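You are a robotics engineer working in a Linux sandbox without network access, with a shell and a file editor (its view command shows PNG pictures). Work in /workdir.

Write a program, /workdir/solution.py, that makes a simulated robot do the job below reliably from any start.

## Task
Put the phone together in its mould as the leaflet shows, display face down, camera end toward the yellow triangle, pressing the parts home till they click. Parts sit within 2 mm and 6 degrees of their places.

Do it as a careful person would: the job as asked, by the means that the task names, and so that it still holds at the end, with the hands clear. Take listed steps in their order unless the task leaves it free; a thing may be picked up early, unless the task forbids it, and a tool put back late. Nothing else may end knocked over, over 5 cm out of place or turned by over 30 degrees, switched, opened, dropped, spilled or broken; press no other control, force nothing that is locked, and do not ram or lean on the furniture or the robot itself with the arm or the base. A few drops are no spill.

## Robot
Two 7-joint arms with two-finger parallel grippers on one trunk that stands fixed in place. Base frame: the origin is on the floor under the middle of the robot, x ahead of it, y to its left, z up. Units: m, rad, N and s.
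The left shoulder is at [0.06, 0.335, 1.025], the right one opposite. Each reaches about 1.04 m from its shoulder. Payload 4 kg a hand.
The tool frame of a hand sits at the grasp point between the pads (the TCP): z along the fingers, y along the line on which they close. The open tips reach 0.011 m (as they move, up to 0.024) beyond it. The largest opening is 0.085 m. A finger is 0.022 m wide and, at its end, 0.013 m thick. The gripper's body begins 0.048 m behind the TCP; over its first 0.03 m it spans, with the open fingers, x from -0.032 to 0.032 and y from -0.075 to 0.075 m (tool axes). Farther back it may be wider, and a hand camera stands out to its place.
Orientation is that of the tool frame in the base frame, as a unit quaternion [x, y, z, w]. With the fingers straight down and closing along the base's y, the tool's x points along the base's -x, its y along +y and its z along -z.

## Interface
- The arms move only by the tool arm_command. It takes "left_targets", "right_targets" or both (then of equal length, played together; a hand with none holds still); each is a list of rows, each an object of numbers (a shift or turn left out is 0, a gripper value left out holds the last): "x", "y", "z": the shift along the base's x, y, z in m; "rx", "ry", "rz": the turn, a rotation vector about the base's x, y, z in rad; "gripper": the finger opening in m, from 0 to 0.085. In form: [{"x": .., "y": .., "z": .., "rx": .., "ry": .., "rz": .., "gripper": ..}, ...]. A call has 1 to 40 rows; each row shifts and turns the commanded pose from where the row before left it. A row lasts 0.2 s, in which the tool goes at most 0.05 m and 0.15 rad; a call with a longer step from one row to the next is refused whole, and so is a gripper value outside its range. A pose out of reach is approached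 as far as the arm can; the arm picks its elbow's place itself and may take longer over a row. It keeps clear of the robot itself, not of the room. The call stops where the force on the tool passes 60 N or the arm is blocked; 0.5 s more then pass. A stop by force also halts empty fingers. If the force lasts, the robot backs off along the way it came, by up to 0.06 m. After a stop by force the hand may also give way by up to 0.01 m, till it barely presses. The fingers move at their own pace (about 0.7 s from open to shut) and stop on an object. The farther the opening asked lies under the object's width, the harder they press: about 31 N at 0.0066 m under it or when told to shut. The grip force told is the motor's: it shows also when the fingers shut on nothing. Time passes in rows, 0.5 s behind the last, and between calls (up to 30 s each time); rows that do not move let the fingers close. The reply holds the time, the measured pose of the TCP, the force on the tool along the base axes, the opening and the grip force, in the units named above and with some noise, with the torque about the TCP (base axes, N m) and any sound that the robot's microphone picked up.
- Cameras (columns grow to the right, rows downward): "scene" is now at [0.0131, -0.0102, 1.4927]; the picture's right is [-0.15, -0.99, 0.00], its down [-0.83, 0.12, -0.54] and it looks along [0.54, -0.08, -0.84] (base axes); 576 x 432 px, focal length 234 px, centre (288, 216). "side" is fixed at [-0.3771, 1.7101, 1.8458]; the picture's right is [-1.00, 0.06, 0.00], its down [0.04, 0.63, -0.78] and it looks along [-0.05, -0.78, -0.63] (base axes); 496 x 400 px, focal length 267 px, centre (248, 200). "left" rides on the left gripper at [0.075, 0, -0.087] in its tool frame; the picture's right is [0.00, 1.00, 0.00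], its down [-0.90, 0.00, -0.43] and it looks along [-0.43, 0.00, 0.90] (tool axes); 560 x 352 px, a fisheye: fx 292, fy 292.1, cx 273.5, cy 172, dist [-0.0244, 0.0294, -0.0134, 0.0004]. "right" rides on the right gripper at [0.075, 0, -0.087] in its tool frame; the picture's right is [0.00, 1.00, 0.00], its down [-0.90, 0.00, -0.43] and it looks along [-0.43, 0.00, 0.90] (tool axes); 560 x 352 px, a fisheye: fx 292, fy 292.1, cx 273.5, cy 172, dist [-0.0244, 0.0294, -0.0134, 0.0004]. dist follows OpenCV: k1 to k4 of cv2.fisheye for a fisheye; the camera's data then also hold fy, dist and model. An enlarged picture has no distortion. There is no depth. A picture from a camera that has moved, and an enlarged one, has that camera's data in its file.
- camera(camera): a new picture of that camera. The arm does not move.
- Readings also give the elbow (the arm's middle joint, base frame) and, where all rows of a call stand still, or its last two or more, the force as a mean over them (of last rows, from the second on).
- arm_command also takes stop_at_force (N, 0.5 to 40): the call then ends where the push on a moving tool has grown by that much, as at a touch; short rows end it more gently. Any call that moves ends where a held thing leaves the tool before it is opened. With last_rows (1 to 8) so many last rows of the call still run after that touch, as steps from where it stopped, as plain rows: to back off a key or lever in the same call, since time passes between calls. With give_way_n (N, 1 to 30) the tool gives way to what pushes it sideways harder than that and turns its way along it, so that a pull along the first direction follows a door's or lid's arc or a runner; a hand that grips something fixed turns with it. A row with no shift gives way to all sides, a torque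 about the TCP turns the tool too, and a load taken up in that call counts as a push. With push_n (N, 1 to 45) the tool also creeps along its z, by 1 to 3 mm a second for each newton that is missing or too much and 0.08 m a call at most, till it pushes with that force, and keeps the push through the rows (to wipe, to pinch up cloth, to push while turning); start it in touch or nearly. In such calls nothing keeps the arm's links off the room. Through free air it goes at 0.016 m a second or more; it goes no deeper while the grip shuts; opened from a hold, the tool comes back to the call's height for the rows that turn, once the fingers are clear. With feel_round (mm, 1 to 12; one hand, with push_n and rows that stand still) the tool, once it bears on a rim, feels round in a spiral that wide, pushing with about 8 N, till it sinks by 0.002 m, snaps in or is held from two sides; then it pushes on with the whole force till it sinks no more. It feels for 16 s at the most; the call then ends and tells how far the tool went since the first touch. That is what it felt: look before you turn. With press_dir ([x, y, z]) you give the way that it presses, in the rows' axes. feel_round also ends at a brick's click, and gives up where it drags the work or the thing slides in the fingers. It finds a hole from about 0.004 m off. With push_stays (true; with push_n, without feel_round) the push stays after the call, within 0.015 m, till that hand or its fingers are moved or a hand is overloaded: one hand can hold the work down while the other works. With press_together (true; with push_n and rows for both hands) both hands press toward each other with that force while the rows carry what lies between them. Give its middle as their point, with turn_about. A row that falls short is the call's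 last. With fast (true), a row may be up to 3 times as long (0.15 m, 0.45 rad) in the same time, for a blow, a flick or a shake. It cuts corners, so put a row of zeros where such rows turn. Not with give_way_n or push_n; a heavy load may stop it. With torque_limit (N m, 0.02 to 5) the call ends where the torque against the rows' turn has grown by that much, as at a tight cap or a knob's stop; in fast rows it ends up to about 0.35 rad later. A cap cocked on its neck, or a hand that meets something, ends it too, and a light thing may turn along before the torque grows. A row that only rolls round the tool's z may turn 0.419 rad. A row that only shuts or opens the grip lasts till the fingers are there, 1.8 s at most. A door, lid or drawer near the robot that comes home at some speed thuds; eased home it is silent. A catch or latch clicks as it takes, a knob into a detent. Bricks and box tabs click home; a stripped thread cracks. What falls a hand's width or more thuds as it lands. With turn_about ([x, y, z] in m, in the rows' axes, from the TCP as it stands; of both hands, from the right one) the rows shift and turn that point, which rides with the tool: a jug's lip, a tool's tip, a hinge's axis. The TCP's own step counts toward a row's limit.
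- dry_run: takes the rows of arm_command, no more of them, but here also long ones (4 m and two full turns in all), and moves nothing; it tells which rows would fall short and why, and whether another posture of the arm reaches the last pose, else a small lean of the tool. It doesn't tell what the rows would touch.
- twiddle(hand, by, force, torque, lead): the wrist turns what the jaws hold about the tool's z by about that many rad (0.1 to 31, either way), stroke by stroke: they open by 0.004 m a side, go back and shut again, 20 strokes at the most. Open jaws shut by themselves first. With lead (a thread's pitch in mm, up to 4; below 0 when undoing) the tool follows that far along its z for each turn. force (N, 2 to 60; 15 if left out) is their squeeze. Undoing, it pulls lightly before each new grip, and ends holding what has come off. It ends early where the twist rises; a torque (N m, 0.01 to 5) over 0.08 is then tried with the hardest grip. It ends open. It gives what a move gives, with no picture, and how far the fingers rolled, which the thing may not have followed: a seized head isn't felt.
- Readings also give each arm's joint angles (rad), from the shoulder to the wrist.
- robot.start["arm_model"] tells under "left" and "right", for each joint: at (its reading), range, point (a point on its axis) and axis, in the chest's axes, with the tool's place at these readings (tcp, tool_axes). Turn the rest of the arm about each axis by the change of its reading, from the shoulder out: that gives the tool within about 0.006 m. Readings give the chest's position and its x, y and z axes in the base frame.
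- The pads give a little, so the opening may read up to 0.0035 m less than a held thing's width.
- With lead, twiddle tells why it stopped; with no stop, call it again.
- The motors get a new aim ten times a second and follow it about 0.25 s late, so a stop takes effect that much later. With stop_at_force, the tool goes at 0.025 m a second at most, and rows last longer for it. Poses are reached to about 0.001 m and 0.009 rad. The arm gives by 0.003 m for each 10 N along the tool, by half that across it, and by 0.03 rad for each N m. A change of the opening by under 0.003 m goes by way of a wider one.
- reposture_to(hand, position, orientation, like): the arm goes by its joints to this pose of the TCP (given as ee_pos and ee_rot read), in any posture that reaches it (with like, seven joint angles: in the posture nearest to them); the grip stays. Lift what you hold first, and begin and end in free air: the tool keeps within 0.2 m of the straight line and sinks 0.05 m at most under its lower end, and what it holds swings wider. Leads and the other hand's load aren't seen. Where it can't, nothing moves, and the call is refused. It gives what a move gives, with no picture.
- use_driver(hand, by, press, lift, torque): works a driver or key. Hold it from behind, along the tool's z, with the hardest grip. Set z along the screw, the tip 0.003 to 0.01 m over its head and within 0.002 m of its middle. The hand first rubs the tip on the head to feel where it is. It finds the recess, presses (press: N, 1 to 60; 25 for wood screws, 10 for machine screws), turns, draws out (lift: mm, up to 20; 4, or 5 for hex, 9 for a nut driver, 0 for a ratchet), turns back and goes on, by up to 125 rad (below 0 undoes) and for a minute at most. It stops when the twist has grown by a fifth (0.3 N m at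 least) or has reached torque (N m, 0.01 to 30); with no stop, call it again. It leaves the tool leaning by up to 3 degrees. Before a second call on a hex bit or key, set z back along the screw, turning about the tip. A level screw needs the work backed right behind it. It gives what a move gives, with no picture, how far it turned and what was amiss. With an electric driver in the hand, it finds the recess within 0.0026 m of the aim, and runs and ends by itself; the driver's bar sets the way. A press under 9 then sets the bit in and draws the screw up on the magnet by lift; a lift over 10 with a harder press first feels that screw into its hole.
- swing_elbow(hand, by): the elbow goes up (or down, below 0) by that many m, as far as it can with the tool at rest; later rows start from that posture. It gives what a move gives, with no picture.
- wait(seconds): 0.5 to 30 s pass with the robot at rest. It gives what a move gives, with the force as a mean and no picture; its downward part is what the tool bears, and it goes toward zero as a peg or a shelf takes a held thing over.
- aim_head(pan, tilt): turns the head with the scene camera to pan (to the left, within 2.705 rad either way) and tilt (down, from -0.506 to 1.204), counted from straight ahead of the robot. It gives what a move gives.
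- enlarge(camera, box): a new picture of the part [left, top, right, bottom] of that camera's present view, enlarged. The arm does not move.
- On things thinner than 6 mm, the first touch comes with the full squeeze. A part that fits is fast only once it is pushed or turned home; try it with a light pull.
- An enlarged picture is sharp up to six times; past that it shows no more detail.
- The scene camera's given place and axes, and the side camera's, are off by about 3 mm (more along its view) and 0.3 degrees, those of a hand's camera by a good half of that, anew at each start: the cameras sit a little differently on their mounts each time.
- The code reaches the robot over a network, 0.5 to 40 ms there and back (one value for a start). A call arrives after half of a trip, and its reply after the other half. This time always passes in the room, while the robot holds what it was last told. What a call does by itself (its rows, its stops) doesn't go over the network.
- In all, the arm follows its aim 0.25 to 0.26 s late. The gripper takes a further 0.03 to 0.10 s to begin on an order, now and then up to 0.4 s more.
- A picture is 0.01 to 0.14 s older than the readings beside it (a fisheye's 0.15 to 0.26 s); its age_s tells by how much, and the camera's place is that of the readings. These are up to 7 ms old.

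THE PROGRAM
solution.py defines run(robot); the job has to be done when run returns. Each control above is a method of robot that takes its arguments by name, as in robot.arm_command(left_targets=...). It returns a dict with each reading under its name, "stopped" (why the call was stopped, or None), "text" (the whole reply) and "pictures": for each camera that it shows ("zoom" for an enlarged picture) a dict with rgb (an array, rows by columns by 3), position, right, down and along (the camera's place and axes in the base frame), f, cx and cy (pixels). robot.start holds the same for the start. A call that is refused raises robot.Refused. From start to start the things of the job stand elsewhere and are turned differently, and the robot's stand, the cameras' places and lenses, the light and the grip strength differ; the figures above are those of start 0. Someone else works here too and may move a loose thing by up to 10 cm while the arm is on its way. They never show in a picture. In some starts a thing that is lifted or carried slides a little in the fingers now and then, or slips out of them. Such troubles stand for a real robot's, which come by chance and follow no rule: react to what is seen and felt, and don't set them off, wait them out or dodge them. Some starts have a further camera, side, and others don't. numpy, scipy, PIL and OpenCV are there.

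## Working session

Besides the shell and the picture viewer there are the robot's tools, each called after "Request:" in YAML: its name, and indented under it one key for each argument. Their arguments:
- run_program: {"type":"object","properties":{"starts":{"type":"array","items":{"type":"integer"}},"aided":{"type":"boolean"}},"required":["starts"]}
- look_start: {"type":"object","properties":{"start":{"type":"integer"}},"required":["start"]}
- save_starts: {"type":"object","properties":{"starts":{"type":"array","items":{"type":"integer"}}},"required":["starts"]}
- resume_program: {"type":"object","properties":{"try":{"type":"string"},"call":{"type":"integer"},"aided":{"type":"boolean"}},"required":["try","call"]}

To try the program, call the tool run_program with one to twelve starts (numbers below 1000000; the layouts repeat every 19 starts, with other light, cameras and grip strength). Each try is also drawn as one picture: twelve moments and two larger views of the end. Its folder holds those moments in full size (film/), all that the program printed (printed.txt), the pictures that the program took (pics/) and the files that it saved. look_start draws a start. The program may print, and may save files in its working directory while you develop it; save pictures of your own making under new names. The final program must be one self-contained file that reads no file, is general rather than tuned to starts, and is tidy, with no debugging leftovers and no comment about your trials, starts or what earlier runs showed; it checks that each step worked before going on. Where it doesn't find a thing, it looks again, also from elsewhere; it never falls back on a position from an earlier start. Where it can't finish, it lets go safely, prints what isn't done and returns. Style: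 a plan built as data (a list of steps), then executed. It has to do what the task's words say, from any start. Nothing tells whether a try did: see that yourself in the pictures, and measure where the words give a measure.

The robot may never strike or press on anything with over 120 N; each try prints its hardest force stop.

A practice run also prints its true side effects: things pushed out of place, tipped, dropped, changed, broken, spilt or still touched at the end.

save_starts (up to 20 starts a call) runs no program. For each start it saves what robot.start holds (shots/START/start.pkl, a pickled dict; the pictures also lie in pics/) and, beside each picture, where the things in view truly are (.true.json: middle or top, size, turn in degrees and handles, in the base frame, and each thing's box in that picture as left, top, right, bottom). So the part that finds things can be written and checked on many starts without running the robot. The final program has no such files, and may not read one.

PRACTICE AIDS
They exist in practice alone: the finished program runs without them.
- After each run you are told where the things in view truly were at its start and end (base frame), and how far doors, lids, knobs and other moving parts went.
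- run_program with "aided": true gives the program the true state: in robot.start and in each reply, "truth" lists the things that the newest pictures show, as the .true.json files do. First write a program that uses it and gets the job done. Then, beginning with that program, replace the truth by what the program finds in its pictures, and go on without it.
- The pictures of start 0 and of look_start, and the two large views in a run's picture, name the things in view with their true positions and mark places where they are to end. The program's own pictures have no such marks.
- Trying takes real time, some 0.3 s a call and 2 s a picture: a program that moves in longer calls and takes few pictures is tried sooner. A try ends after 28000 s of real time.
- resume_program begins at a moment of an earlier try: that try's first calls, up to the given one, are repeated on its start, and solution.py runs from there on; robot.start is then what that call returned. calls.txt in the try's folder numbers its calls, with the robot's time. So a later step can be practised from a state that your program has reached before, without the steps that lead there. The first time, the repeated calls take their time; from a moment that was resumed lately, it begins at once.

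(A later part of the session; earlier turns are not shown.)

```bash
cd /workdir; cat src/c_arm.py; cat build.sh; cat tmp/sub.py; cat tmp/e17.py
```

```text
# ------------------------------------------------------------------ the hands

DOWNWARD = np.array([[0, -1, 0, 0], [-1, 0, 0, 0], [0, 0, -1, 0], [0, 0, 0, 1.0]])
MOUNT = pose(75, 0, -87.3) @ rigid(turn=(0, -0.4447, 0)) @ pose(yaw=np.pi / 2)
POSTURE = np.array([0.3, 0.56, -0.8, 1.48, 0.4, 1.3, 2.5])
PARKING = np.array([410, 410, 980])
PAD_WIDTH, PAD_DEPTH = 22, 8
LEANS = sorted(np.arange(-50, 51) / 100, key=abs)


class Trouble(Exception):
    """A step did not work and may be tried again."""


def tip_reach(opening):
    """How far the fingertips stand beyond the tool's origin."""
    return np.sqrt(56.2 ** 2 - (opening / 2 - 6) ** 2) - 31.8


def upright(frame, opening):
    """The tool's pose for which the fingertips, closing along a frame's x, stand on its origin."""
    return frame @ pose(z=tip_reach(opening)) @ DOWNWARD


def raised(frame, height):
    return pose(z=height) @ frame


def camera_pose(picture):
    frame = pose(*np.multiply(picture["position"], 1000))
    frame[:3, :3] = Rotation.from_matrix(np.column_stack([picture[k] for k in ("right", "down", "along")])).as_matrix()
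    return frame


def as_row(shift=(0, 0, 0), turn=(0, 0, 0), opening=None):
    row = dict(zip(("x", "y", "z", "rx", "ry", "rz"), map(float, (*np.divide(shift, 1000), *turn))))
    return row if opening is None else {**row, "gripper": float(np.clip(opening, 0, 85)) / 1000}


class Hand:
    """One arm with its gripper and camera."""

    def __init__(self, robot, name):
        self.robot, self.name, self.side = robot, name, 1 if name == "left" else -1
        self.readings, self.lens = robot.start, robot.start["pictures"][name]
        self.mount, self.clicks, self.pops = MOUNT, 0, 0
        self.mid_heading = self.side * np.radians(95)
        model = robot.start["arm_model"][name]
        shoulder, elbow, wrist, tcp = np.array(model["point"][1::2] + [model["tcp"]]) * 1000
        self.shoulder = shoulder + np.multiply(robot.start["chest position"], 1000)
        self.span = np.linalg.norm(elbow - shoulder) + np.linalg.norm(wrist - elbow) - 6
        self.wrist = (0, 0, -np.linalg.norm(tcp - wrist))

    def reading(self, key):
        return np.array(self.readings[f"{self.name}_{key}"], float)

    @property
    def tool(self):
        frame = pose(*self.reading("ee_pos") * 1000)
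        frame[:3, :3] = Rotation.from_quat(self.reading("ee_rot")).as_matrix()
        return frame

    @property
    def opening(self):
        return float(self.reading("grip_width")) * 1000

    @property
    def push(self):
        return self.reading("ft_force")[2]

    @property
    def rubs(self):
        return np.hypot(*self.reading("ft_force")[:2]) > 3.5

    @property
    def tips(self):
        return carry(self.tool, (0, 0, tip_reach(self.opening)))

    def heading(self, tool):
        """A tool's turn about the vertical, counted within the range of this wrist."""
        return self.mid_heading + wrap(np.arctan2(-tool[0, 1], tool[1, 1]) - self.mid_heading)

    def reaches(self, tool):
        return (np.linalg.norm(carry(tool, self.wrist) - self.shoulder) < self.span
                and abs(self.heading(tool) - self.mid_heading) < np.radians(158))

    def reachable(self, tool, pivot):
        """Lean a pose about a point till the arm reaches it."""
        axis = np.cross((0, 0, 1), pivot - self.shoulder)
        for lean in LEANS:
            leaning = rigid(pivot, lean * axis / np.linalg.norm(axis)) @ pose(*-pivot) @ tool
            if self.reaches(leaning):
                return leaning
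        raise Trouble("the arm does not reach there")

    def is_at(self, target):
        shift, turn = self.miss(target)
        return np.linalg.norm(shift) < 12 and np.linalg.norm(turn) < 0.1

    def note(self, readings):
        """Keep a reply and count the catches heard taking or letting go."""
        self.readings = readings
        heard = " ".join(line for line in readings["text"].splitlines() if line.startswith("heard"))
        self.clicks += heard.count("snap") + heard.count("click")
        self.pops += heard.count("pop")

    def send(self, rows, **options):
        """Play rows. Gives whether they ran to their end."""
        try:
            self.note(self.robot.arm_command(**{self.name + "_targets": rows}, **options))
        except self.robot.Refused as refusal:
            raise Trouble(f"a move was refused: {refusal}") from refusal
        stopped = self.readings["stopped"]
        if stopped and "left the tool" in stopped:
            raise Trouble("it slipped out of the fingers")
        return not stopped

    def rest(self):
        self.note(self.robot.wait(seconds=0.5))

    def grip(self, opening):
        self.send([as_row(opening=opening)])

    def rows_to(self, target, stride, opening=None):
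        tool = self.tool
        shift, swing = target[:3, 3] - tool[:3, 3], self.heading(target) - self.heading(tool)
        lean = turn_of(target @ inverse(pose(yaw=swing) @ tool))
        count = int(min(40, np.ceil(max(np.linalg.norm(shift) / stride, (abs(swing) + np.linalg.norm(lean)) / 0.14, 1))))
        return [as_row(shift / count, carry(pose(yaw=swing * (k + 0.5) / count - swing), lean / count) + (0, 0, swing / count),
                       opening) for k in range(count)]

    def move(self, target, opening=None, stride=45):
        if abs(self.heading(target) - self.heading(self.tool)) > 4:
            self.move(self.tool @ pose(yaw=np.sign(self.heading(self.tool) - self.heading(target)) * 2))
        if not self.send(self.rows_to(target, stride, opening)):
            raise Trouble("the arm was stopped on its way")

    def feel(self, target, stride, force=4):
        """Move slowly till the target or a touch. Gives whether it got there."""
        return self.send(self.rows_to(target, stride), stop_at_force=force)

    def travel(self, target, level, opening=None, stride=45):
        """Rise till the tips are at `level`, cross over and come down on the target."""
        if self.tips[2] < level - 3:
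            self.move(raised(self.tool, level - self.tips[2]), stride=10)
        short = max(level - carry(target, (0, 0, tip_reach(0)))[2], 0)
        self.move(raised(target, short), opening, stride)
        if not self.is_at(raised(target, short)):
            self.unwind()
            self.move(raised(target, short + 80), opening, stride)
            self.move(raised(target, short), opening, 10)
        if not self.is_at(raised(target, short)):
            raise Trouble("the arm does not reach there")
        if short > 3:
            self.feel(target, 4)

    def aim(self, point, heading, lean, distance, level):
        """Go where the camera looks at a point, leaning that far from the vertical."""
        camera = pose(*point, heading) @ DOWNWARD @ rigid(turn=(0, -lean, 0)) @ pose(z=-distance, yaw=np.pi / 2)
        self.travel(self.reachable(camera @ inverse(MOUNT), point), level, 85)

    def miss(self, target):
        """The shift and the turn that would bring the fingertips to a target."""
        point = (0, 0, tip_reach(self.opening))
        return carry(target, point) - carry(self.tool, point), turn_of(target @ inverse(self.tool))

    def settle(self, target, within, twist):
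        """The arm ignores tiny steps, so hop and come down anew till it lands on the target.

        Gives how far above the target something held it up, or 0.
        """
        clicks = self.clicks
        for attempt in range(30):
            shift, turn = self.miss(target)
            ease, gain, blocked = 1 + attempt / 20, max(1 / (attempt + 1.3), 0.25), self.push > 2.5
            lined_up = np.abs(shift[:2]).max() < within * ease and abs(turn[2]) < twist * ease
            if self.clicks > clicks or self.rubs or lined_up and (blocked or abs(shift[2]) < 0.35 * ease):
                break
            rock = 0.012 * self.tool[:3, 0]
            self.send([as_row((*gain * shift[:2], 1.6 + (0.4 if blocked else gain * shift[2])), gain * turn + rock),
                       as_row((0, 0, -1.6), -rock), as_row()])
        return max(-shift[2], 0) * blocked

    def bear(self, force, depth, step):
        """Push straight down, holding the line, till that force or that depth. A click spares the rest of the force."""
        line, clicks = self.tool, self.clicks
        while self.push < (force if self.clicks == clicks else 3.5) and self.miss(line)[0][2] < depth:
            shift, turn = self.miss(line)
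            self.send([as_row((*0.6 * shift[:2], -step), 0.3 * turn), as_row(), as_row()])

    def drag(self, shift):
        """Go sideways without a hop, by that shift at least."""
        start, length = self.tips, np.linalg.norm(shift)
        for _ in range(int(length) + 3):
            left = length - (self.tips - start) @ shift / length
            if left > 0.15:
                self.send([as_row(shift / length * np.clip(left, 0.7, 1.5)), as_row(), as_row()])

    def slide(self, shift):
        """Go along the ground by that shift, just touching it, unless something resists."""
        self.bear(1.5, 2, 1.1)
        start, count = self.tool, int(np.linalg.norm(shift) / 3) + 1
        for share in np.arange(1, count + 1) / count:
            self.send([as_row(self.miss(pose(*share * shift) @ start)[0] * (0.5, 0.5, 0))] * 2, push_n=1.5)
            if np.hypot(*self.reading("ft_force")[:2]) > 7:
                break

    def look(self, points):
        """An enlarged picture that takes in these points."""
        self.rest()
        tool = self.tool
        seen = carry(inverse(tool @ self.mount), points)
        off = np.hypot(seen[:, 0], seen[:, 1])[:, None] + 1e-9
        pixels = self.lens["f"] * np.arctan2(off, seen[:, 2:]) * seen[:, :2] / off + (self.lens["cx"], self.lens["cy"])
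        size = np.array(self.lens["rgb"].shape[1::-1])
        half = int(np.clip(np.ptp(pixels, axis=0).max() / 2 + 4, 47, size.min() / 2 - 1))
        middle = np.clip((pixels.min(0) + pixels.max(0)) / 2, half, size - half).astype(int)
        reply = self.robot.enlarge(camera=self.name, box=[int(v) for v in (*(middle - half), *(middle + half))])
        view = View(reply["pictures"]["zoom"], tool @ self.mount, tool)
        for sign, (half_width, near, far, back) in itertools.product((-1, 1), ((11, 0, 8, 0), (12, 0, 18, 8), (20, 14, 60, 16))):
            view.hide(list(itertools.product((-half_width, half_width), sign * (self.opening / 2 + np.array([near, far])),
                                             tip_reach(self.opening) - np.array([back, back + 42]))), tool)
        return view

    def park(self):
        """Rise and go aside, out of the other hand's way."""
        self.move(raised(self.tool, np.clip(PARKING[2] - self.tips[2], 0, 80)), stride=10)
        self.move(upright(pose(*PARKING * (1, self.side, 1), 0.6 * self.side - np.pi / 2), 0))

    def unwind(self):
        """Park in the posture from which the arm can follow the hand all over its side of the bench."""
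        self.park()
        like = POSTURE * (self.side, 1, 1, 1, 1, 1, 1)
        like[6] -= self.side * self.heading(self.tool)
        with suppress(self.robot.Refused):
            self.note(self.robot.reposture_to(hand=self.name, position=self.reading("ee_pos").tolist(),
                                              orientation=self.reading("ee_rot").tolist(), like=like.tolist()))

#!/bin/bash
# build.sh final | build.sh dev [first last resume_dir]
cd /workdir
cat src/a_models.py src/b_vision.py src/c_arm.py src/d_job.py > solution.py
if [ "$1" = dev ]; then
  printf '\nFIRST, LAST, RESUME = %s, %s, "%s"\n' "${2:-0}" "${3:-99}" "${4:+/workdir/runs/$4}" >> solution.py
  cat src/dev.py >> solution.py
fi
python3 -c "import ast;ast.parse(open('solution.py').read())" && wc -l solution.py
def sub(path, a, b, n=1):
    s=open(path).read(); assert s.count(a)>=1, a; assert n==0 or s.count(a)==n, (s.count(a), a); open(path,'w').write(s.replace(a,b))
def cut(path, a, b, new=''):
    s=open(path).read(); i=s.index(a); j=s.index(b,i) if b else len(s); open(path,'w').write(s[:i]+new+s[j:])
A,B,C,D,DEV=['/workdir/src/'+n+'.py' for n in ('a_models','b_vision','c_arm','d_job','dev')]

class Done(Exception): pass
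def _run(robot):
    w = Work(robot); w.prepare(); S = {s.part: s for s in PLAN}; w.play.update({n: np.eye(4) for n in SEATS})
    truth = lambda name: [(carry(inverse(w.mould), np.multiply(e['centre'], 1000)).round(), e['yaw'], e['tilt']) for e in DEV['truth'] or [] if name in e['name']]
    if abs(w.mould[0, 3] - 505) > 20 or abs(w.mould[1, 3] + 15) > 20: cases = CASES[1]
    else:
        cases = CASES[0]
        for s in PLAN[:BUILD]: w.install(s)
    guesses, find = Work.guesses, Work.find
    for name, x, y, z, yaw, roll in cases:
        step = S[name]; w.last_seen = None; DEV['step'] = name; Work.guesses, Work.find = guesses, find; print('== sabotage', name)
        try:
            _, frame = w.find(step); h = w.hand; width = 2 * bounds(SHAPES[name])[-1, 0]
            if not roll:
                w.pick(step, frame, w.ways(step, frame)[0]); t = w.mould @ pose(x, y, z, yaw) @ inverse(w.held)
                h.travel(t, w.level, stride=25); h.grip(h.opening + 4); w.held = None; h.move(raised(h.tool, 10), stride=3)
            else:
                t = upright(frame @ pose(z=2) @ rigid(turn=(0.78, 0, 0)) @ pose(z=-4), width)
                h.move(raised(t, 25), width + 6); h.feel(raised(t, 1), 4); h.settle(t, 0.5, 0.02); h.grip(width - SQUEEZE)
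                h.move(raised(h.tool, 4), stride=2); h.move(raised(h.tool, 45), stride=8)
                t = upright(w.mould @ pose(x, y, z, np.pi + yaw) @ rigid(turn=(0.78 - roll, 0, 0)), width)
                mid = upright(w.mould @ pose(x, y, 55, np.pi + yaw), width)
                h.move(mid); h.move(raised(t, 25)); h.feel(t, 4, 3); h.grip(width + 6); h.move(raised(h.tool, 35), stride=8); h.move(mid); h.unwind()
        except Trouble as e: print('T', name, e); w.held = None; w.let_go(step); continue
        first = [w.mould @ pose(x, y, 20)]; c0 = DEV['calls']; story = []
        def g(self, step):
            if first: self.last_seen = first.pop()
            return guesses(self, step)
        def f(self, step):
            try:
                r = find(self, step); story.append(f'{np.degrees(r[0].roll):.0f}'); return r
            finally: story.append(f'({truth(name)[0][2] if truth(name) else "?"})'); print('  SEEN', truth(name))
        def lay(self, step): self.put_back(step); raise Done()
        Work.guesses, Work.find, Work.lay = g, f, lay
        try: w.install(step)
        except Done: print('R', name, 'OK', DEV['calls'] - c0, ' '.join(story))
        except Trouble as e: print('R', name, 'FAILED', e, DEV['calls'] - c0, ' '.join(story))
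    w.hand.park()
TAIL = 30; TRIES = 6
```

```bash
cd /workdir; cat src/a_models.py
```

```text
"""Assemble the phone in its mould, following the leaflet.

Lengths are millimetres and poses are 4 x 4 matrices; metres appear only in the calls to the robot.
A part's own frame has its origin in the middle of its underside and y toward the phone's camera end.
The mould's frame has its origin on the middle of the red bed and y toward the yellow triangle.
"""
import itertools
from collections import namedtuple
from contextlib import suppress

import cv2
import numpy as np
from scipy.optimize import least_squares
from scipy.sparse.csgraph import shortest_path
from scipy.spatial.transform import Rotation

# ------------------------------------------------------------------ poses


def pose(x=0.0, y=0.0, z=0.0, yaw=0.0):
    c, s = np.cos(yaw), np.sin(yaw)
    return np.array([[c, -s, 0, x], [s, c, 0, y], [0, 0, 1, z], [0, 0, 0, 1.0]])


def rigid(shift=(0, 0, 0), turn=(0, 0, 0)):
    result = pose(*shift)
    result[:3, :3] = cv2.Rodrigues(np.array(turn, float))[0]
    return result


def inverse(frame):
    return np.linalg.inv(frame)


def carry(frame, points):
    return np.asarray(points, float) @ frame[:3, :3].T + frame[:3, 3]


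def at_height(points, z):
    return np.column_stack([points, np.full(len(points), z)])


def yaw_of(frame):
    return np.arctan2(frame[1, 0], frame[0, 0])


def turn_of(frame):
    return Rotation.from_matrix(frame[:3, :3]).as_rotvec()


def tilt_of(frame):
    return np.arccos(np.clip(frame[2, 2], -1, 1))


def wrap(angle, period=2 * np.pi):
    return (angle + period / 2) % period - period / 2


def levelled(frame):
    return pose(*frame[:3, 3], yaw_of(frame))


# ------------------------------------------------------------------ what the things look like

METAL, STEEL, FLOOR, RIM = (170, 170, 165), (140, 142, 142), (98, 100, 104), (70, 72, 76)
BLACK, CHARCOAL, GLASS, WHITE = (36, 36, 37), (78, 82, 88), (34, 38, 62), (205, 210, 215)
ORANGE, COPPER, GOLD, YELLOW = (205, 132, 38), (175, 112, 58), (170, 138, 52), (225, 190, 38)
RED, BED, BLUE, NAVY = (170, 52, 48), (165, 62, 58), (40, 78, 150), (36, 72, 125)
GREEN, TEAL, SHADE, PRINT = (42, 102, 70), (48, 106, 106), (16, 32, 40), (140, 145, 165)
MAT, WOOD = (92, 132, 162), (185, 146, 100)
MIRROR = (165, 165, 160)     # bare metal, which may look lighter or darker than what lies beside it

Prism = namedtuple("Prism", "outline low high colour sharp")


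def outline(x0, x1, y0, y1, radius=0.0):
    corners = [(x1 - radius, y1 - radius), (x0 + radius, y1 - radius),
               (x0 + radius, y0 + radius), (x1 - radius, y0 + radius)]
    arc = np.linspace(0, np.pi / 2, 7 if radius else 1)
    return np.array([(x + radius * np.cos(a + k * np.pi / 2), y + radius * np.sin(a + k * np.pi / 2))
                     for k, (x, y) in enumerate(corners) for a in arc])


def box(x0, x1, y0, y1, low, high, colour, radius=0.0, sharp=True):
    """A block with rounded corners; sharp is false for a blur of print that has no edge to measure."""
    return [Prism(outline(x0, x1, y0, y1, radius), low, high, colour, sharp)]


def slab(width, length, high, colour, radius=0.0):
    return box(-width / 2, width / 2, -length / 2, length / 2, 0, high, colour, radius)


def disc(x, y, radius, low, high, colour):
    arc = np.linspace(0, 2 * np.pi, 24, endpoint=False)
    return [Prism(np.column_stack([x + radius * np.cos(arc), y + radius * np.sin(arc)]), low, high, colour, True)]


def fence(x, y, width, length, wall, low, high, colour, radius):
    outer, inner = (outline(x - width / 2 + d, x + width / 2 - d, y - length / 2 + d, y + length / 2 - d, radius - d)
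                    for d in (0, wall))
    return [Prism(np.array([outer[k - 1], outer[k], inner[k], inner[k - 1]]), low, high, colour, True)
            for k in range(len(outer))]


def camera_module(side, high, colour, barrel, lens):
    return (slab(side, side, high, colour) + disc(0, 0, barrel, high, high + 0.9, BLACK)
            + disc(0, 0, lens, high + 0.9, high + 1, GLASS))


def moved(shape, frame):
    """A shape as it stands at a level pose."""
    return [p._replace(outline=carry(frame, at_height(p.outline, 0))[:, :2],
                       low=p.low + frame[2, 3], high=p.high + frame[2, 3]) for p in shape]


def tumbled(shape, turn):
    """A shape as it rests on the ground after a turn onto its back or onto a side."""
    corners = carry(turn, bounds(shape))
    rest = pose(*-corners.mean(0)[:2], -corners[:, 2].min()) @ turn
    solids = [carry(rest, np.vstack([at_height(p.outline, z) for z in (p.low, p.high)])).round(2) for p in shape]
    return [p._replace(outline=cv2.convexHull(np.float32(solid[:, :2]))[:, 0].astype(float),
                       low=solid[:, 2].min(), high=solid[:, 2].max()) for p, solid in zip(shape, solids)]


def ribs(*lines):
    return [p for line in lines for p in box(*line, 1, 2.4, BLACK)]


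def screws(radius, low, high, *places):
    return [p for x, y in places for p in disc(x, y, radius, low, high, METAL)]


def guides():
    return [p for sx, sy in itertools.product((-1, 1), repeat=2) for x, y in (((31, 37.5), (48.5, 64.5)),
                                                                             ((14.5, 37.5), (65, 71.5)))
            for p in box(*sorted(np.multiply(x, sx)), *sorted(np.multiply(y, sy)), -10.8, 5, STEEL, sharp=False)]


SHAPES = {
    "mould": box(-49.5, 49.5, -85, 93, -18, -10.8, METAL, sharp=False) + guides()
    + box(-20, 20, -62, 62, -10.8, -0.9, STEEL, sharp=False) + box(-19.9, 19.9, -62, 62, -0.9, 0, BED)
    + [Prism(np.array([(-12, 74.1), (12, 74.1), (0, 91.1)]), -10.8, 5, YELLOW, True)],
    "display": slab(60, 128, 1.8, BLACK, 8) + box(-29.5, 29.5, -63.5, 63.5, 1.8, 2, METAL, 7.5)
    + box(-19, -9, -14, 48.3, 2, 2.05, BLACK) + box(-18, -10, 16, 28.5, 2.05, 2.1, WHITE)
    + box(-19, -9, -22, -14, 2, 2.1, ORANGE) + box(-22, 12.4, 48.3, 61.3, 2, 2.1, ORANGE)
    + box(-5.7, 10.3, 50, 55.5, 2.1, 2.15, TEAL),
    "middle frame": slab(60, 128, 0.99, RIM, 8) + box(-27.5, 27.5, -61.5, 61.5, 0.99, 1, FLOOR, 5.5)
    + box(-17, 17, -30, 15, 1, 1.05, COPPER) + fence(0, 0, 57.4, 125.4, 1.2, 1, 3, BLACK, 6.7)
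    + ribs((-27.5, 27.5, 49.5, 50.5), (-27.5, 27.5, 23, 24), (-27.5, 27.5, -38.8, -37.8),
           (-9, -8, 50.5, 61.5), (8, 9, 50.5, 61.5), (20, 21, 50.5, 61.5),
           (-23.5, -22.5, -37.8, 23), (22.5, 23.5, -37.8, 23), (17.1, 27.5, -50.2, -49.2),
           (-22.7, -21.7, -61.5, -38.8), (-2.7, -1.7, -61.5, -38.8), (16.1, 17.1, -61.5, -38.8))
    + screws(1.1, 1, 1.3, (-24, 54), (-18, 56), (-25, -46), (21.5, -55)),
    "earpiece": slab(15, 10, 4, METAL) + box(-5.5, 5.5, -2.5, 2.5, 4, 4.15, RED, 2),
    "selfie camera": camera_module(10, 3.5, ORANGE, 3.8, 2),
    "main board": slab(54, 24.6, 0.8, GREEN) + box(4.1, 26.1, -4.4, 11.3, 0.8, 2.3, METAL)
    + fence(-18.8, 2.2, 15.2, 15.2, 0.7, 0.8, 1.9, METAL, 1) + fence(-4.9, 2.2, 12.2, 12.2, 0.7, 0.8, 1.9, METAL, 1)
    + box(4.4, 15.4, -10.9, -6.9, 0.8, 1.7, BLACK),
    "board cover": slab(23, 16.4, 2.4, BLACK, 1.3) + box(-10.6, 0, -7.3, 7.3, 2.4, 2.6, METAL)
    + screws(1.1, 2.4, 2.8, (8.5, -5.2), (8.5, 5.2)),
    "wide camera": camera_module(9.8, 3, BLUE, 3.75, 1.9),
    "main camera": camera_module(12.8, 3.5, METAL, 4.9, 2.6),
    "vibration motor": disc(0, 0, 4.6, 0, 3.9, GOLD) + disc(0, 0, 3, 3.9, 4.2, BLACK),
    "charging board": slab(16.8, 21.5, 0.8, NAVY) + box(-2.9, 8.1, 5.3, 9.3, 0.8, 1.8, BLACK)
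    + box(-4.4, 4.4, -10.9, -3.8, 0.8, 3.6, METAL, 0.8),
    "loudspeaker": slab(18, 21.4, 4.5, BLACK) + box(-7, 7, -0.9, 9, 4.5, 4.7, METAL)
    + box(-6, 6, -10.75, -7.5, 4.5, 4.6, CHARCOAL),
    "port cover": box(-8.2, -5.2, -6.5, 6.5, 0, 3.2, MIRROR) + box(5.2, 8.2, -6.5, 6.5, 0, 3.2, MIRROR)
    + box(-8.2, 8.2, -6.5, 6.5, 3.2, 4.1, MIRROR, 1) + screws(1.2, 4.1, 4.3, (-6, 0), (6, 0)),
    "battery": box(-22, 22, -30, 24.5, 0, 4.4, WHITE) + box(-22, 22, 24.5, 30, 0, 4.5, ORANGE)
    + box(-16, 16, 13, 18, 4.4, 4.45, PRINT, sharp=False) + box(-10.5, 10.5, -24, -15.5, 4.4, 4.45, STEEL, sharp=False),
    "link cable": box(-5.2, 5.2, -37.4, -33.4, 0, 2.9, METAL) + box(-5.2, 5.2, 33.4, 37.4, 0, 2.9, METAL)
    + box(-5.5, 5.5, -37.5, 22.3, 2.9, 3.4, BLACK) + box(-5.5, 5.5, 22.3, 37.6, 2.9, 3, BLACK, sharp=False)
    + box(-5.5, 5.5, 22.3, 37.6, 3, 3.4, ORANGE),
    "back": slab(60, 128, 6.9, TEAL, 8) + box(-25.6, 1.3, 32, 45.8, 6.9, 6.95, SHADE),
    "lens cover": slab(31, 18, 2.4, BLACK, 4.5) + disc(-6.4, 0, 6, 2.4, 2.7, METAL) + disc(-6.4, 0, 5, 2.7, 2.8, GLASS)
    + disc(7.4, 0, 4, 2.4, 2.7, METAL) + disc(7.4, 0, 3, 2.7, 2.8, GLASS),
}


def bounds(shape, margin=0.0):
    """The eight corners of the box round a shape."""
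    points = np.vstack([p.outline for p in shape])
    (x0, y0), (x1, y1) = points.min(0) - margin, points.max(0) + margin
    return np.array(list(itertools.product((x0, x1), (y0, y1), (min(p.low for p in shape), height_of(shape)))))


def radius_of(shape):
    return np.hypot(*bounds(shape)[:, :2].T).max()


def height_of(shape):
    return max(p.high for p in shape)


def highest(shape, footprint):
    """The top of what a shape has under a convex footprint."""
    footprint = cv2.convexHull(np.float32(footprint[:, :2]))
    if cv2.contourArea(footprint) < 0.05:
        return -np.inf
    return max((p.high for p in shape if cv2.intersectConvexConvex(np.float32(p.outline), footprint)[0] > 0.05),
               default=-np.inf)


def stand_of(shape):
    """The block that a part waits on, a little too wide."""
    half = bounds(shape)[-1, :2]
    x, y = half * np.where(half < half.max(), 0.55, 0.7) + 0.7
    underside = min(p.low for p in shape if cv2.pointPolygonTest(np.float32(p.outline), (0, 0), False) > 0)
    return box(-x, x, -y, y, -8, underside, MAT)


def mat_of(homes):
    """The mat that carries the stands of these parts, given by name with their poses."""
    frame = homes[max(homes, key=lambda name: radius_of(SHAPES[name]))]
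    corners = np.vstack([carry(inverse(frame) @ home, bounds(SHAPES[name])) for name, home in homes.items()])
    x, y = (corners[:, 0].min() + corners[:, 0].max()) / 2, corners[:, 1].min() - 8
    return moved(box(x - 86, x + 86, y, y + 300, -13, -8, MAT), frame)


def flanks_of(shape):
    """Points along the edges of a shape."""
    return np.vstack([at_height(np.linspace(start, end, int(4 * np.hypot(*(end - start))) + 2), z)
                      for p in shape
                      for start, end in zip(p.outline, np.roll(p.outline, 1, 0)) for z in (p.low, p.high)])
```

```bash
cd /workdir; cat src/b_vision.py; cat src/dev.py
```

```text
# ------------------------------------------------------------------ seeing

Fit = namedtuple("Fit", "pose support")
Edges = namedtuple("Edges", "points tangents contrast")
TONES = np.array([[1 / 3, 1 / 3, 1 / 3], [0.9, 0, -0.9], [-0.6, 1.2, -0.6]], np.float32)


def tones(rgb):
    """Brightness and two hues on a log scale, where a change of light only adds a constant."""
    return np.log(np.asarray(rgb, np.float32) + 25) @ TONES.T


def fill(canvas, pixels, value):
    corners = np.round(np.clip(pixels, -1e5, 1e5) * 16).astype(np.int32)
    cv2.fillConvexPoly(canvas, cv2.convexHull(corners), value, cv2.LINE_8, 4)


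def paint(shape, project, size):
    """Draw a shape seen from above, layer by layer. Gives a picture of face numbers and the faces' tones."""
    faces = np.zeros(size, np.int32)
    levels = sorted({z for p in shape for z in (p.low, p.high)})
    for low, high in zip(levels, levels[1:]):
        layer = [(k, p, project(at_height(p.outline, high))) for k, p in enumerate(shape) if p.low <= low < p.high]
        for k, p, top in layer:
            fill(faces, np.vstack([project(at_height(p.outline, low)), top]), 2 * k + 1)
        for k, p, top in layer:
            if p.high == high:
                fill(faces, top, 2 * k + 2)
    colours = [(0, 0, 0)] + [np.multiply(p.colour, shading) for p in shape for shading in (0.6, 1)]
    return faces, tones(colours)


class View:
    """An enlarged picture with the pose of its camera, and the pixels that the fingers hide."""

    def __init__(self, picture, camera, tool=None):
        self.image = tones(picture["rgb"])
        self.f, self.centre = picture["f"], np.array([picture["cx"], picture["cy"]])
        self.camera, self.tool = camera, tool
        self.hidden = np.zeros(self.image.shape[:2], np.uint8)
        self.cache = {}

    def pixels(self, seen):
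        return self.f * seen[..., :2] / np.maximum(seen[..., 2:], 1) + self.centre

    def project(self, points, frame=np.eye(4)):
        return self.pixels(carry(inverse(self.camera) @ frame, points))

    def scale(self, frame):
        """Pixels to the millimetre at a frame's origin."""
        return self.f / max(carry(inverse(self.camera), frame[:3, 3])[2], 1)

    def hide(self, points, frame):
        fill(self.hidden, self.project(points, frame), 1)

    def read(self, layer, pixels, blend=cv2.INTER_LINEAR, outside=0):
        grid = pixels.reshape(len(pixels), -1, 2).astype(np.float32)
        values = cv2.remap(layer, grid, None, blend, borderMode=cv2.BORDER_CONSTANT, borderValue=(outside,) * 4)
        return values.reshape(pixels.shape[:-1] + layer.shape[2:])

    def shows(self, pixels):
        return self.read(self.hidden, pixels, cv2.INTER_NEAREST, outside=1) == 0

    def steps(self, pixels, normals, contrast, blur):
        """How strong an edge of the expected direction and contrast is at these pixels (last axis: edge)."""
        blur = round(max(float(blur), 1.0), 1)
        if blur not in self.cache:
            soft = cv2.GaussianBlur(self.image, (0, 0), blur) * (blur * 2.5 / 8)
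            self.cache[blur] = [cv2.Sobel(soft, cv2.CV_32F, *order) for order in ((1, 0), (0, 1))]
        du, dv = (self.read(layer, pixels) for layer in self.cache[blur])
        nu, nv = normals[:, :1].astype(np.float32), normals[:, 1:].astype(np.float32)
        across, along = du * nu + dv * nv, dv * nu - du * nv
        signed = np.einsum("...k,...k->...", across, contrast.astype(np.float32))
        strength = np.where(contrast.any(1), signed, 0.6 * np.linalg.norm(across, axis=-1))
        return strength - 0.4 * np.linalg.norm(along, axis=-1)


def edge_pixels(view, edges, seen):
    """Where edges fall in a picture when their shape stands at `seen` in the camera's frame, and their normals."""
    pixels = view.pixels(carry(seen, edges.points))
    run = view.pixels(carry(seen, edges.points + 0.1 * edges.tangents)) - pixels
    run /= np.maximum(np.linalg.norm(run, axis=1, keepdims=True), 1e-9)
    return pixels, run[:, ::-1] * (-1, 1)


def visible_edges(view, shape, frame, around=()):
    """Sample the edges of a shape that the view should show. `around` hides some and backs others."""
    spacing = np.clip(radius_of(shape) / 30, 0.45, 1.6)
    scene = list(shape) + list(around)
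    faces, colours = paint(scene, lambda points: view.project(points, frame), view.hidden.shape)
    samples = []
    for k, prism in enumerate(shape):
        sides = np.roll(prism.outline, -1, 0) - prism.outline
        lengths = np.hypot(*sides.T)
        ends, count = np.cumsum(lengths), max(int(lengths.sum() / spacing), 8) * prism.sharp
        for run in (np.arange(count) + 0.5) * ends[-1] / max(count, 1):
            n = np.searchsorted(ends, run)
            point = prism.outline[n] + sides[n] * (1 + (run - ends[n]) / lengths[n])
            samples += [(*point, z, *sides[n] / lengths[n], 0, k, z == prism.high) for z in (prism.low, prism.high)]
    samples = np.array(samples)
    edges, owner, top = Edges(samples[:, :3], samples[:, 3:6], None), samples[:, 6], samples[:, 7] > 0
    pixels, normals = edge_pixels(view, edges, inverse(view.camera) @ frame)
    inner, outer = (view.read(faces.astype(np.float32), pixels + side * normals, cv2.INTER_NEAREST).astype(int)
                    for side in (-2, 2))
    owned = np.where(top, inner == 2 * owner + 2, (inner == 2 * owner + 1) | (inner == 2 * owner + 2))
    eye = carry(inverse(frame), view.camera[:3, 3]) - edges.points
    facing = np.cross(eye, edges.tangents)[:, 2] > 0
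    step = colours[outer] - colours[inner]
    size = np.linalg.norm(step, axis=1)
    known = np.array([False] + [p.colour != MIRROR for p in scene for _ in range(2)])
    known = known[inner] & known[outer]
    keep = (owned & (top | facing) & ((outer == 0) | (size > 0.25) | (top & ~known)) & (outer != inner)
            & view.shows(pixels - 4 * normals) & view.shows(pixels + 4 * normals))
    contrast = step / np.maximum(size, 1e-6)[:, None] * known[:, None]
    return Edges(edges.points[keep], edges.tangents[keep], contrast[keep])


def shaken(frame, vector, radius):
    """Move a frame in its own axes; turns are given as the travel at that radius."""
    return frame @ rigid(vector[:3], np.divide(vector[3:], radius))


def sweep(views, shape, frame, spans, around=(), grain=0.4):
    """Try all poses within `spans` (three shifts, three turns) of a frame for the one whose edges show best."""
    edges = [visible_edges(view, shape, frame, around) for view in views]
    thinning = 1 + sum(len(e.points) for e in edges) // 240
    seeing = [(view, Edges(*(column[::thinning] for column in e))) for view, e in zip(views, edges) if len(e.points) >= 12]
    radius = radius_of(shape)
    levers = np.append(np.minimum(1.5 * bounds(shape)[-1, 1::-1] / radius, 1), 1)
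    grids = [np.linspace(-span, span, 1 + 2 * int(np.ceil(span / step - 0.01)))
             for span, step in zip(spans, grain * np.append((1, 1, 1), 1.75 / levers))]
    shifts = np.array(list(itertools.product(*grids[:3])))
    best, toll = (-np.inf, frame), 1.2 / grain / max(sum(len(sample.points) for _, sample in seeing), 12)
    for turn in itertools.product(*grids[3:]):
        scores = -toll * (np.linalg.norm(shifts, axis=1) + np.linalg.norm(turn * levers))
        for view, sample in seeing:
            start = inverse(view.camera) @ frame
            seen = shaken(start, (0, 0, 0, *turn), radius)
            pixels = view.pixels(carry(seen, sample.points) + (shifts @ start[:3, :3].T)[:, None])
            steps = view.steps(pixels, edge_pixels(view, sample, seen)[1], sample.contrast, 0.75 * grain * view.scale(frame))
            scores = scores + np.tanh(steps / 0.3).clip(-0.3).mean(1) / len(seeing)
        if scores.max() > best[0]:
            best = (scores.max(), shaken(frame, (*shifts[scores.argmax()], *turn), radius))
    return best[1]


def match_edges(view, edges, seen, reach):
    """For each edge sample, the pixel of the best edge within reach, its normal and how far to trust it."""
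    scale = view.f / seen[2, 3]
    pixels, normals = edge_pixels(view, edges, seen)
    span = max(reach * scale, 2.0)
    ladder = np.linspace(-span, span, 21)
    steps = view.steps(pixels + ladder[:, None, None] * normals, normals, edges.contrast, 0.12 * scale)
    middle = steps[1:-1]
    peaks = np.where((middle >= steps[:-2]) & (middle > steps[2:]), middle, 0)
    rung = (np.tanh(peaks / 0.6) * (1 - 0.5 * (ladder[1:-1, None] / span) ** 2)).argmax(0)
    column = np.arange(len(pixels))
    before, peak, after = (steps[rung + k, column] for k in range(3))
    fraction = np.clip(0.5 * (before - after) / np.minimum(before - 2 * peak + after, -1e-6), -0.5, 0.5)
    offset = ladder[rung + 1] + fraction * (ladder[1] - ladder[0])
    trust = np.clip((peaks[rung, column] - 0.04) / 0.2, 0, 1) * np.where(edges.contrast.any(1), 1, 0.6)
    return pixels + offset[:, None] * normals, normals / scale, trust


def align(views, edges, seen_at, slack, reaches=(1.0, 0.7, 0.5, 0.4)):
    """Find the numbers for which seen_at(numbers), a shape's pose in each camera, lays its edges on the pictures'.

    `slack` is how far each number is expected to lie from zero. Gives them and the share of edges that agree.
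    """
    numbers, slack = np.zeros(len(slack)), np.maximum(slack, 1e-4)
    if sum(len(e.points) for e in edges) < 12:
        return numbers, 0.0
    pairs = [k for k, e in enumerate(edges) if len(e.points)]
    for reach in reaches:
        seen = seen_at(numbers)
        matches = [match_edges(views[k], edges[k], seen[k], reach) for k in pairs]
        trust = np.concatenate([match[2] for match in matches])

        def misses(values):
            frames = seen_at(values)
            return np.concatenate([((views[k].pixels(carry(frames[k], edges[k].points)) - found) * normals).sum(1)
                                   for k, (found, normals, _) in zip(pairs, matches)])

        now = misses(numbers)
        slopes = np.column_stack([(misses(numbers + nudge) - now) / 1e-3 for nudge in 1e-3 * np.eye(len(numbers))])
        change = np.zeros(len(numbers))
        for _ in range(5):
            weights = trust / (1 + ((now + slopes @ change) / (0.35 * reach)) ** 2) / 0.35 ** 2
            change = np.linalg.solve(slopes.T * weights @ slopes + np.diag(slack ** -2.0),
                                     -slopes.T @ (weights * now) - numbers / slack ** 2)
        numbers = numbers + change
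    agree = (np.abs(misses(numbers)) < 0.3) & (trust > 0.15)
    return numbers, agree.mean()


def refine(views, shape, frame, slack, around=()):
    """Fit a shape's pose to one view or more, starting within a millimetre of it."""
    radius = radius_of(shape)
    edges = [visible_edges(view, shape, frame, around) for view in views]
    to_cameras = [inverse(view.camera) for view in views]
    numbers, support = align(views, edges, lambda v: [c @ shaken(frame, v, radius) for c in to_cameras], slack)
    return Fit(shaken(frame, numbers, radius), support)


def candidates(view, shape, centre, span, yaws, ground=MAT, count=1):
    """Search a level square round `centre` for a shape on a plain ground. Gives (score, pose), best first."""
    radius, top = radius_of(shape), height_of(shape)
    pitch = max(np.sqrt(radius) / 4.5, 1 / view.scale(pose(*centre)))
    rim = int(round(np.clip(radius / 3, 3, 6) / pitch))
    half = int(np.ceil((radius + top) / pitch)) + rim + 1
    ticks = np.arange(-int(span / pitch) - half, int(span / pitch) + half + 1) * pitch
    plane = np.stack(np.broadcast_arrays(ticks[None] + centre[0], ticks[:, None] + centre[1], centre[2] + top), -1)
    pixels = view.project(plane)
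    soft = cv2.GaussianBlur(view.image, (0, 0), 0.5 * pitch * view.scale(pose(*centre)))
    emphasis = np.float32((0.4, 0.3, 2) if shape[0].colour == TEAL else (0.7, 1, 1))    # the teal back is glossy
    shown = view.shows(pixels)
    image = np.where(shown[..., None], view.read(soft, pixels), tones(ground)) * emphasis
    power = (image ** 2).sum(-1)
    sight = np.add(centre, (0, 0, top)) - view.camera[:3, 3]
    best = np.full((len(ticks) - 2 * half,) * 2, -np.inf)
    best_yaw = np.zeros(best.shape)
    for yaw in yaws:
        def project(points):
            turned = carry(pose(yaw=yaw), points)
            return (turned[:, :2] + (top - turned[:, 2:]) * sight[:2] / sight[2]) * (2 / pitch) + 2 * half + 0.5

        faces, colours = paint(shape, project, (4 * half + 2,) * 2)
        colours[0] = tones(ground)
        template = cv2.GaussianBlur(cv2.resize(colours[faces], None, fx=0.5, fy=0.5, interpolation=cv2.INTER_AREA),
                                    (0, 0), 0.6) * emphasis
        mask = cv2.dilate((faces[::2, ::2] > 0).astype(np.float32), cv2.getStructuringElement(cv2.MORPH_ELLIPSE, (2 * rim + 1,) * 2))
        mask /= mask.sum()
        template -= np.tensordot(mask, template, 2)
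        variance = (mask * (template ** 2).sum(-1)).sum()
        means = [cv2.matchTemplate(np.ascontiguousarray(image[..., k]), mask, cv2.TM_CCORR) for k in range(3)]
        spread = cv2.matchTemplate(power, mask, cv2.TM_CCORR) - sum(mean ** 2 for mean in means)
        score = 2 * cv2.matchTemplate(image, template * mask[..., None], cv2.TM_CCORR) / (variance + spread.clip(0))
        best_yaw[score > best] = yaw
        best = np.maximum(best, score)
    found = []
    for _ in range(count):
        row, column = np.unravel_index(best.argmax(), best.shape)
        found.append((float(best[row, column]), pose(*plane[row + half, column + half, :2], centre[2], best_yaw[row, column])))
        cv2.circle(best, (int(column), int(row)), int(radius / pitch), -np.inf, -1)
    return found


def yaw_range(shape, middle, span):
    step = min(2.2 / radius_of(shape), np.radians(12))
    return middle + np.linspace(-span, span, 1 + 2 * int(np.ceil(span / step)))




# ================= development hooks =================
import pickle, time, os, traceback
np.set_printoptions(precision=2, suppress=True, linewidth=200)
TAIL = 14
DEV = dict(n=0, calls=0, step='', views=[], work=None, truth=None, curve=[])
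def _overlay(v, shape, frame, around=(), size=420):
    im = np.ascontiguousarray(v.rgb[:, :, ::-1]).copy(); e = visible_edges(v, shape, frame, around)
    im[v.hidden > 0] = im[v.hidden > 0] * 0.8 + (0, 0, 30)
    k = size / im.shape[0]; im = cv2.resize(im, None, fx=k, fy=k, interpolation=cv2.INTER_AREA)
    if len(e.points):
        seen = inverse(v.camera) @ frame; px, n = edge_pixels(v, e, seen); f, nn, tr = match_edges(v, e, seen, 0.4)
        for p, q, n_, t, cc in zip(px, f, nn, tr, e.contrast):
            ok = abs((p - q) @ n_) < 0.3 and t > 0.15; u = (p + 0.5) * k - 0.5
            cv2.circle(im, (int(u[0] * 16), int(u[1] * 16)), 8, ((0, 255, 0) if cc.any() else (255, 255, 0)) if ok else (0, 0, 255), -1, cv2.LINE_AA, 4)
    return np.ascontiguousarray(im[::-1, ::-1][:size, :size])
_vinit = View.__init__
def _v(self, picture, camera, tool=None):
    _vinit(self, picture, camera, tool); self.rgb = picture['rgb']; self.call = DEV['calls']
    DEV['views'].append(dict(call=self.call, step=DEV['step'], f=self.f, cx=picture['cx'], cy=picture['cy'], camera=camera, tool=tool,
                             w=DEV['work'].hand.opening, hand=DEV['work'].hand.name, fits=[]))
    self.meta = DEV['views'][-1]; cv2.imwrite(f'v{self.call:04d}.png', self.rgb[:, :, ::-1])
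View.__init__ = _v
_refine = refine
def refine(views, shape, frame, slack, around=()):
    fit = _refine(views, shape, frame, slack, around)
    name = next((n for n, s in SHAPES.items() if s is shape), 'tumbled'); who = traceback.extract_stack()[-2].name
    views[-1].meta['fits'].append((who, name, frame, fit.pose, fit.support))
    im = _overlay(views[-1], shape, fit.pose, around); DEV['n'] += 1
    cv2.putText(im, f"{DEV['n']} c{views[-1].call} {who} {name} {fit.support:.2f}", (3, 14), 0, 0.5, (255, 255, 255), 1, cv2.LINE_AA)
    cv2.imwrite(f"ov{DEV['n']:03d}.jpg", im)
    w = DEV['work']; ref = w.moulds.get(w.hand.name, np.eye(4)); d = inverse(ref) @ fit.pose; m = inverse(frame) @ fit.pose
    print(f"    ov{DEV['n']} {who} {name} s={fit.support:.2f} at {d[:3,3]} deg {np.degrees(turn_of(d))} moved {m[:3,3]}")
    return fit
_locate = locate
def locate(*a, **k):
    r = _locate(*a, **k); print(f'      score {r[0]:.2f}'); return r
def _where(h):
    w = DEV['work']; ref = w.moulds.get(w.hand.name, np.eye(4))
    return f"tips {carry(inverse(ref), h.tips)} w={h.opening:.1f} gf={h.reading('finger_force')} F={h.reading('ft_force')}"
def _wrap(cls, name, after):
    f = getattr(cls, name)
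    def g(self, *a, **k):
        c = DEV['calls']; r = f(self, *a, **k); print(f"  [{DEV['calls']}] {name}({DEV['calls']-c}):", after(self, r, *a, **k)); return r
    setattr(cls, name, g)
Hand._settle = Hand.settle
_wrap(Hand, 'settle', lambda s, r, t, *a, **k: f'{r:.1f} miss {s.miss(t)[0]} {np.round(s.miss(t)[1]*1000)} ' + _where(s))
_wrap(Hand, 'bear', lambda s, r, *a, **k: f'clicks {s.clicks} ' + ' '.join(DEV['curve']) + (DEV['curve'].clear() or ' ') + _where(s))
_wrap(Hand, 'grip', lambda s, r, *a, **k: _where(s))
_wrap(Work, 'measure_mould', lambda s, r, *a: f'{r[:3,3]} {np.degrees(yaw_of(r)):.2f} mount {(inverse(MOUNT)@s.hand.mount)[:3,3]} {turn_of(inverse(MOUNT)@s.hand.mount)*1000}')
_wrap(Work, 'examine', lambda s, r, *a, **k: f'LIES {r[:3,3]} deg {np.degrees(turn_of(r))}')
_wrap(Work, 'press', lambda s, r, *a, **k: f'PROUD {r:.2f}')
_wrap(Work, 'centre', lambda s, r, *a, **k: 'CENTRED')
_wrap(Hand, 'drag', lambda s, r, *a, **k: _where(s))
_wrap(Work, 'drop_of', lambda s, r, *a: f'{r:.2f}')
_wrap(Work, 'ways', lambda s, r, *a: 'WAYS ' + ' | '.join(f'{w.worth:.1f} b{w.bite:.1f} {w.grip.along} {np.array(w.grip[1:])} tilt {np.pi-tilt_of(w.tool):.2f}' for w in r[:3]))
_wrap(Work, 'make_room', lambda s, r, *a: f'MAKE ROOM {r}')
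_wrap(Hand, 'slide', lambda s, r, sh: f'{sh} ' + _where(s))
_wrap(Work, 'put_back', lambda s, r, *a: 'PUT BACK')
_wrap(Work, 'turn_over', lambda s, r, *a: 'TURNED OVER')
_wrap(Work, 'find', lambda s, r, *a: f'FOUND roll {r[0].roll:.1f} spin {r[0].spin:.1f} {(inverse(s.mould)@r[1])[:3,3]} {np.degrees(turn_of(inverse(s.mould)@r[1]))}')
_route = route
def route(a, b, *k):
    r = _route(a, b, *k); print('    route', a, r.tolist() and r.round(), b); return r
_lay = Work.lay
OFFSETS = {}
def _l(self, step):
    off = OFFSETS.pop(step.part, None)
    return _lay(self, step if off is None else step._replace(seat=tuple(np.add(step.seat, (*off, 0)))))
Work.lay = _l
_likeliest = likeliest
_cands = candidates
def candidates(*a, **k):
    r = _cands(*a, **k); DEV.setdefault('sc', []).extend((round(s, 2), tuple(int(v) for v in carry(inverse(DEV['work'].moulds.get(DEV['work'].hand.name, np.eye(4))), f[:3, 3])[:2])) for s, f in r); return r
def likeliest(*a, **k):
    DEV['sc'] = []; t = time.time(); r = _likeliest(*a, **k); print('    likeliest', sorted(DEV['sc'], reverse=True)[:5], f'{time.time()-t:.0f}s'); return r
_tri = triangulate
def triangulate(*a):
    r = _tri(*a); print(f"      tri z {r[0][2,3]-DEV['work'].mould[2,3]:.1f} gap {r[1]:.1f}"); return r
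class Spy:
    def __init__(s, r): s._r = r; s.start = r.start; s.Refused = r.Refused
    def __getattr__(s, n):
        f = getattr(s._r, n)
        def g(**k):
            DEV['calls'] += 1; r = f(**k)
            if r.get('truth'): DEV['truth'] = r['truth']
            if n != 'enlarge' and DEV['work'] and hasattr(DEV['work'], 'moulds'):
                h = DEV['work'].hand; old = h.readings; h.readings = r
                try: open('trace.txt', 'a').write(f"{DEV['calls']} {traceback.extract_stack()[-3].name} {h.name[0]} {_where(h)} hd {np.degrees(h.heading(h.tool)):.1f} q {h.reading('joint angles')}\n")
                except KeyError: pass
                h.readings = old
            extra = [t[:110] for t in r['text'].split('\n') if t and not t.startswith(('time_s', 'left', 'right', 'chest', 'head '))]
            if extra and n != 'enlarge': print(f"  [{DEV['calls']}] {n}", extra)
            if n == 'arm_command' and traceback.extract_stack()[-3].name in ('bear', 'rub'):
                h = DEV['work'].hand; h.readings = r; DEV['curve'].append(f"{h.tips[2]-DEV['work'].moulds.get(h.name, pose(z=757.85))[2,3]:.1f}/{h.push:.0f}")
            return r
        return g
_init = Work.__init__
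def _i(self, robot):
    DEV['work'] = self; _init(self, robot)
Work.__init__ = _i
_install = Work.install
def _dump(w):
    return dict(calls=DEV['calls'], moulds=w.moulds, grains=w.grains, play=w.play, hand=w.hand.name, mounts=[h.mount for h in w.hands], homes=w.homes, mats=[tuple(p) for p in w.mats])
def _inst(self, step):
    k = PLAN.index(step)
    if k < FIRST: self.built.append(step.part); self.play.setdefault(step.part, np.eye(4)); return
    if k > LAST: return
    DEV['step'] = step.part; t = time.time(); c = DEV['calls']
    print(f"== {k} {step.part} (call {DEV['calls']})"); pickle.dump(_dump(self), open(f'state{k}.pkl', 'wb'))
    try: return _install(self, step)
    finally:
        print('  TRUTH', [(t['name'], t['centre'], t['yaw'], t['tilt'], t['foot_top_z']) for t in DEV['truth'] or [] if step.part in t['name']])
        print(f"== done {step.part} calls {DEV['calls']-c} real {time.time()-t:.0f}s"); pickle.dump(DEV['views'], open('views.pkl', 'wb'))
        pickle.dump(_dump(self), open(f'state{k+1}.pkl', 'wb'))
Work.install = _inst
if RESUME:
    def _prep(self):
        s = pickle.load(open(RESUME + f'/state{FIRST}.pkl', 'rb')); by = {h.name: h for h in self.hands}
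        self.moulds, self.grains, self.play, self.hand = s['moulds'], s['grains'], s['play'], by[s['hand']]; DEV['calls'] = s['calls']
        for h, m in zip(self.hands, s['mounts']): h.mount = m
        if 'homes' in s: self.homes, self.mats = s['homes'], [Prism(*p) for p in s['mats']]; return
        over = []
        for n, p, rgb, f, c, cam, tool, hid in s['overviews']:
            v = View(dict(rgb=rgb, f=f, cx=c[0], cy=c[1]), cam, tool); v.hidden = hid; over.append((by[n], p, v))
        self.map_parts(over)
    Work.prepare = _prep
    _hinit = Hand.__init__
    def _hi(self, robot, name):
        if 'left' not in robot.start.get('pictures', {}) or 'right' not in robot.start['pictures']:
            robot.start['pictures'] = pickle.load(open('/workdir/shots/0/start.pkl', 'rb'))['pictures']
        _hinit(self, robot, name)
    Hand.__init__ = _hi
_run = run
def run(robot):
    import sys, io
    out = sys.stdout; sys.stdout = open('log.txt', 'w', buffering=1)
    try: _run(Spy(robot))
    except Exception: traceback.print_exc(file=sys.stdout)
    finally:
        sys.stdout.close(); sys.stdout = out; pickle.dump(DEV['views'], open('views.pkl', 'wb'))
        L = open('log.txt').read().split('\n')
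        print('\n'.join([l[:150] for l in L if l and not l.startswith((' ', '=='))][-TAIL:] + [l for l in L if l.startswith('==')][-1:]))
```

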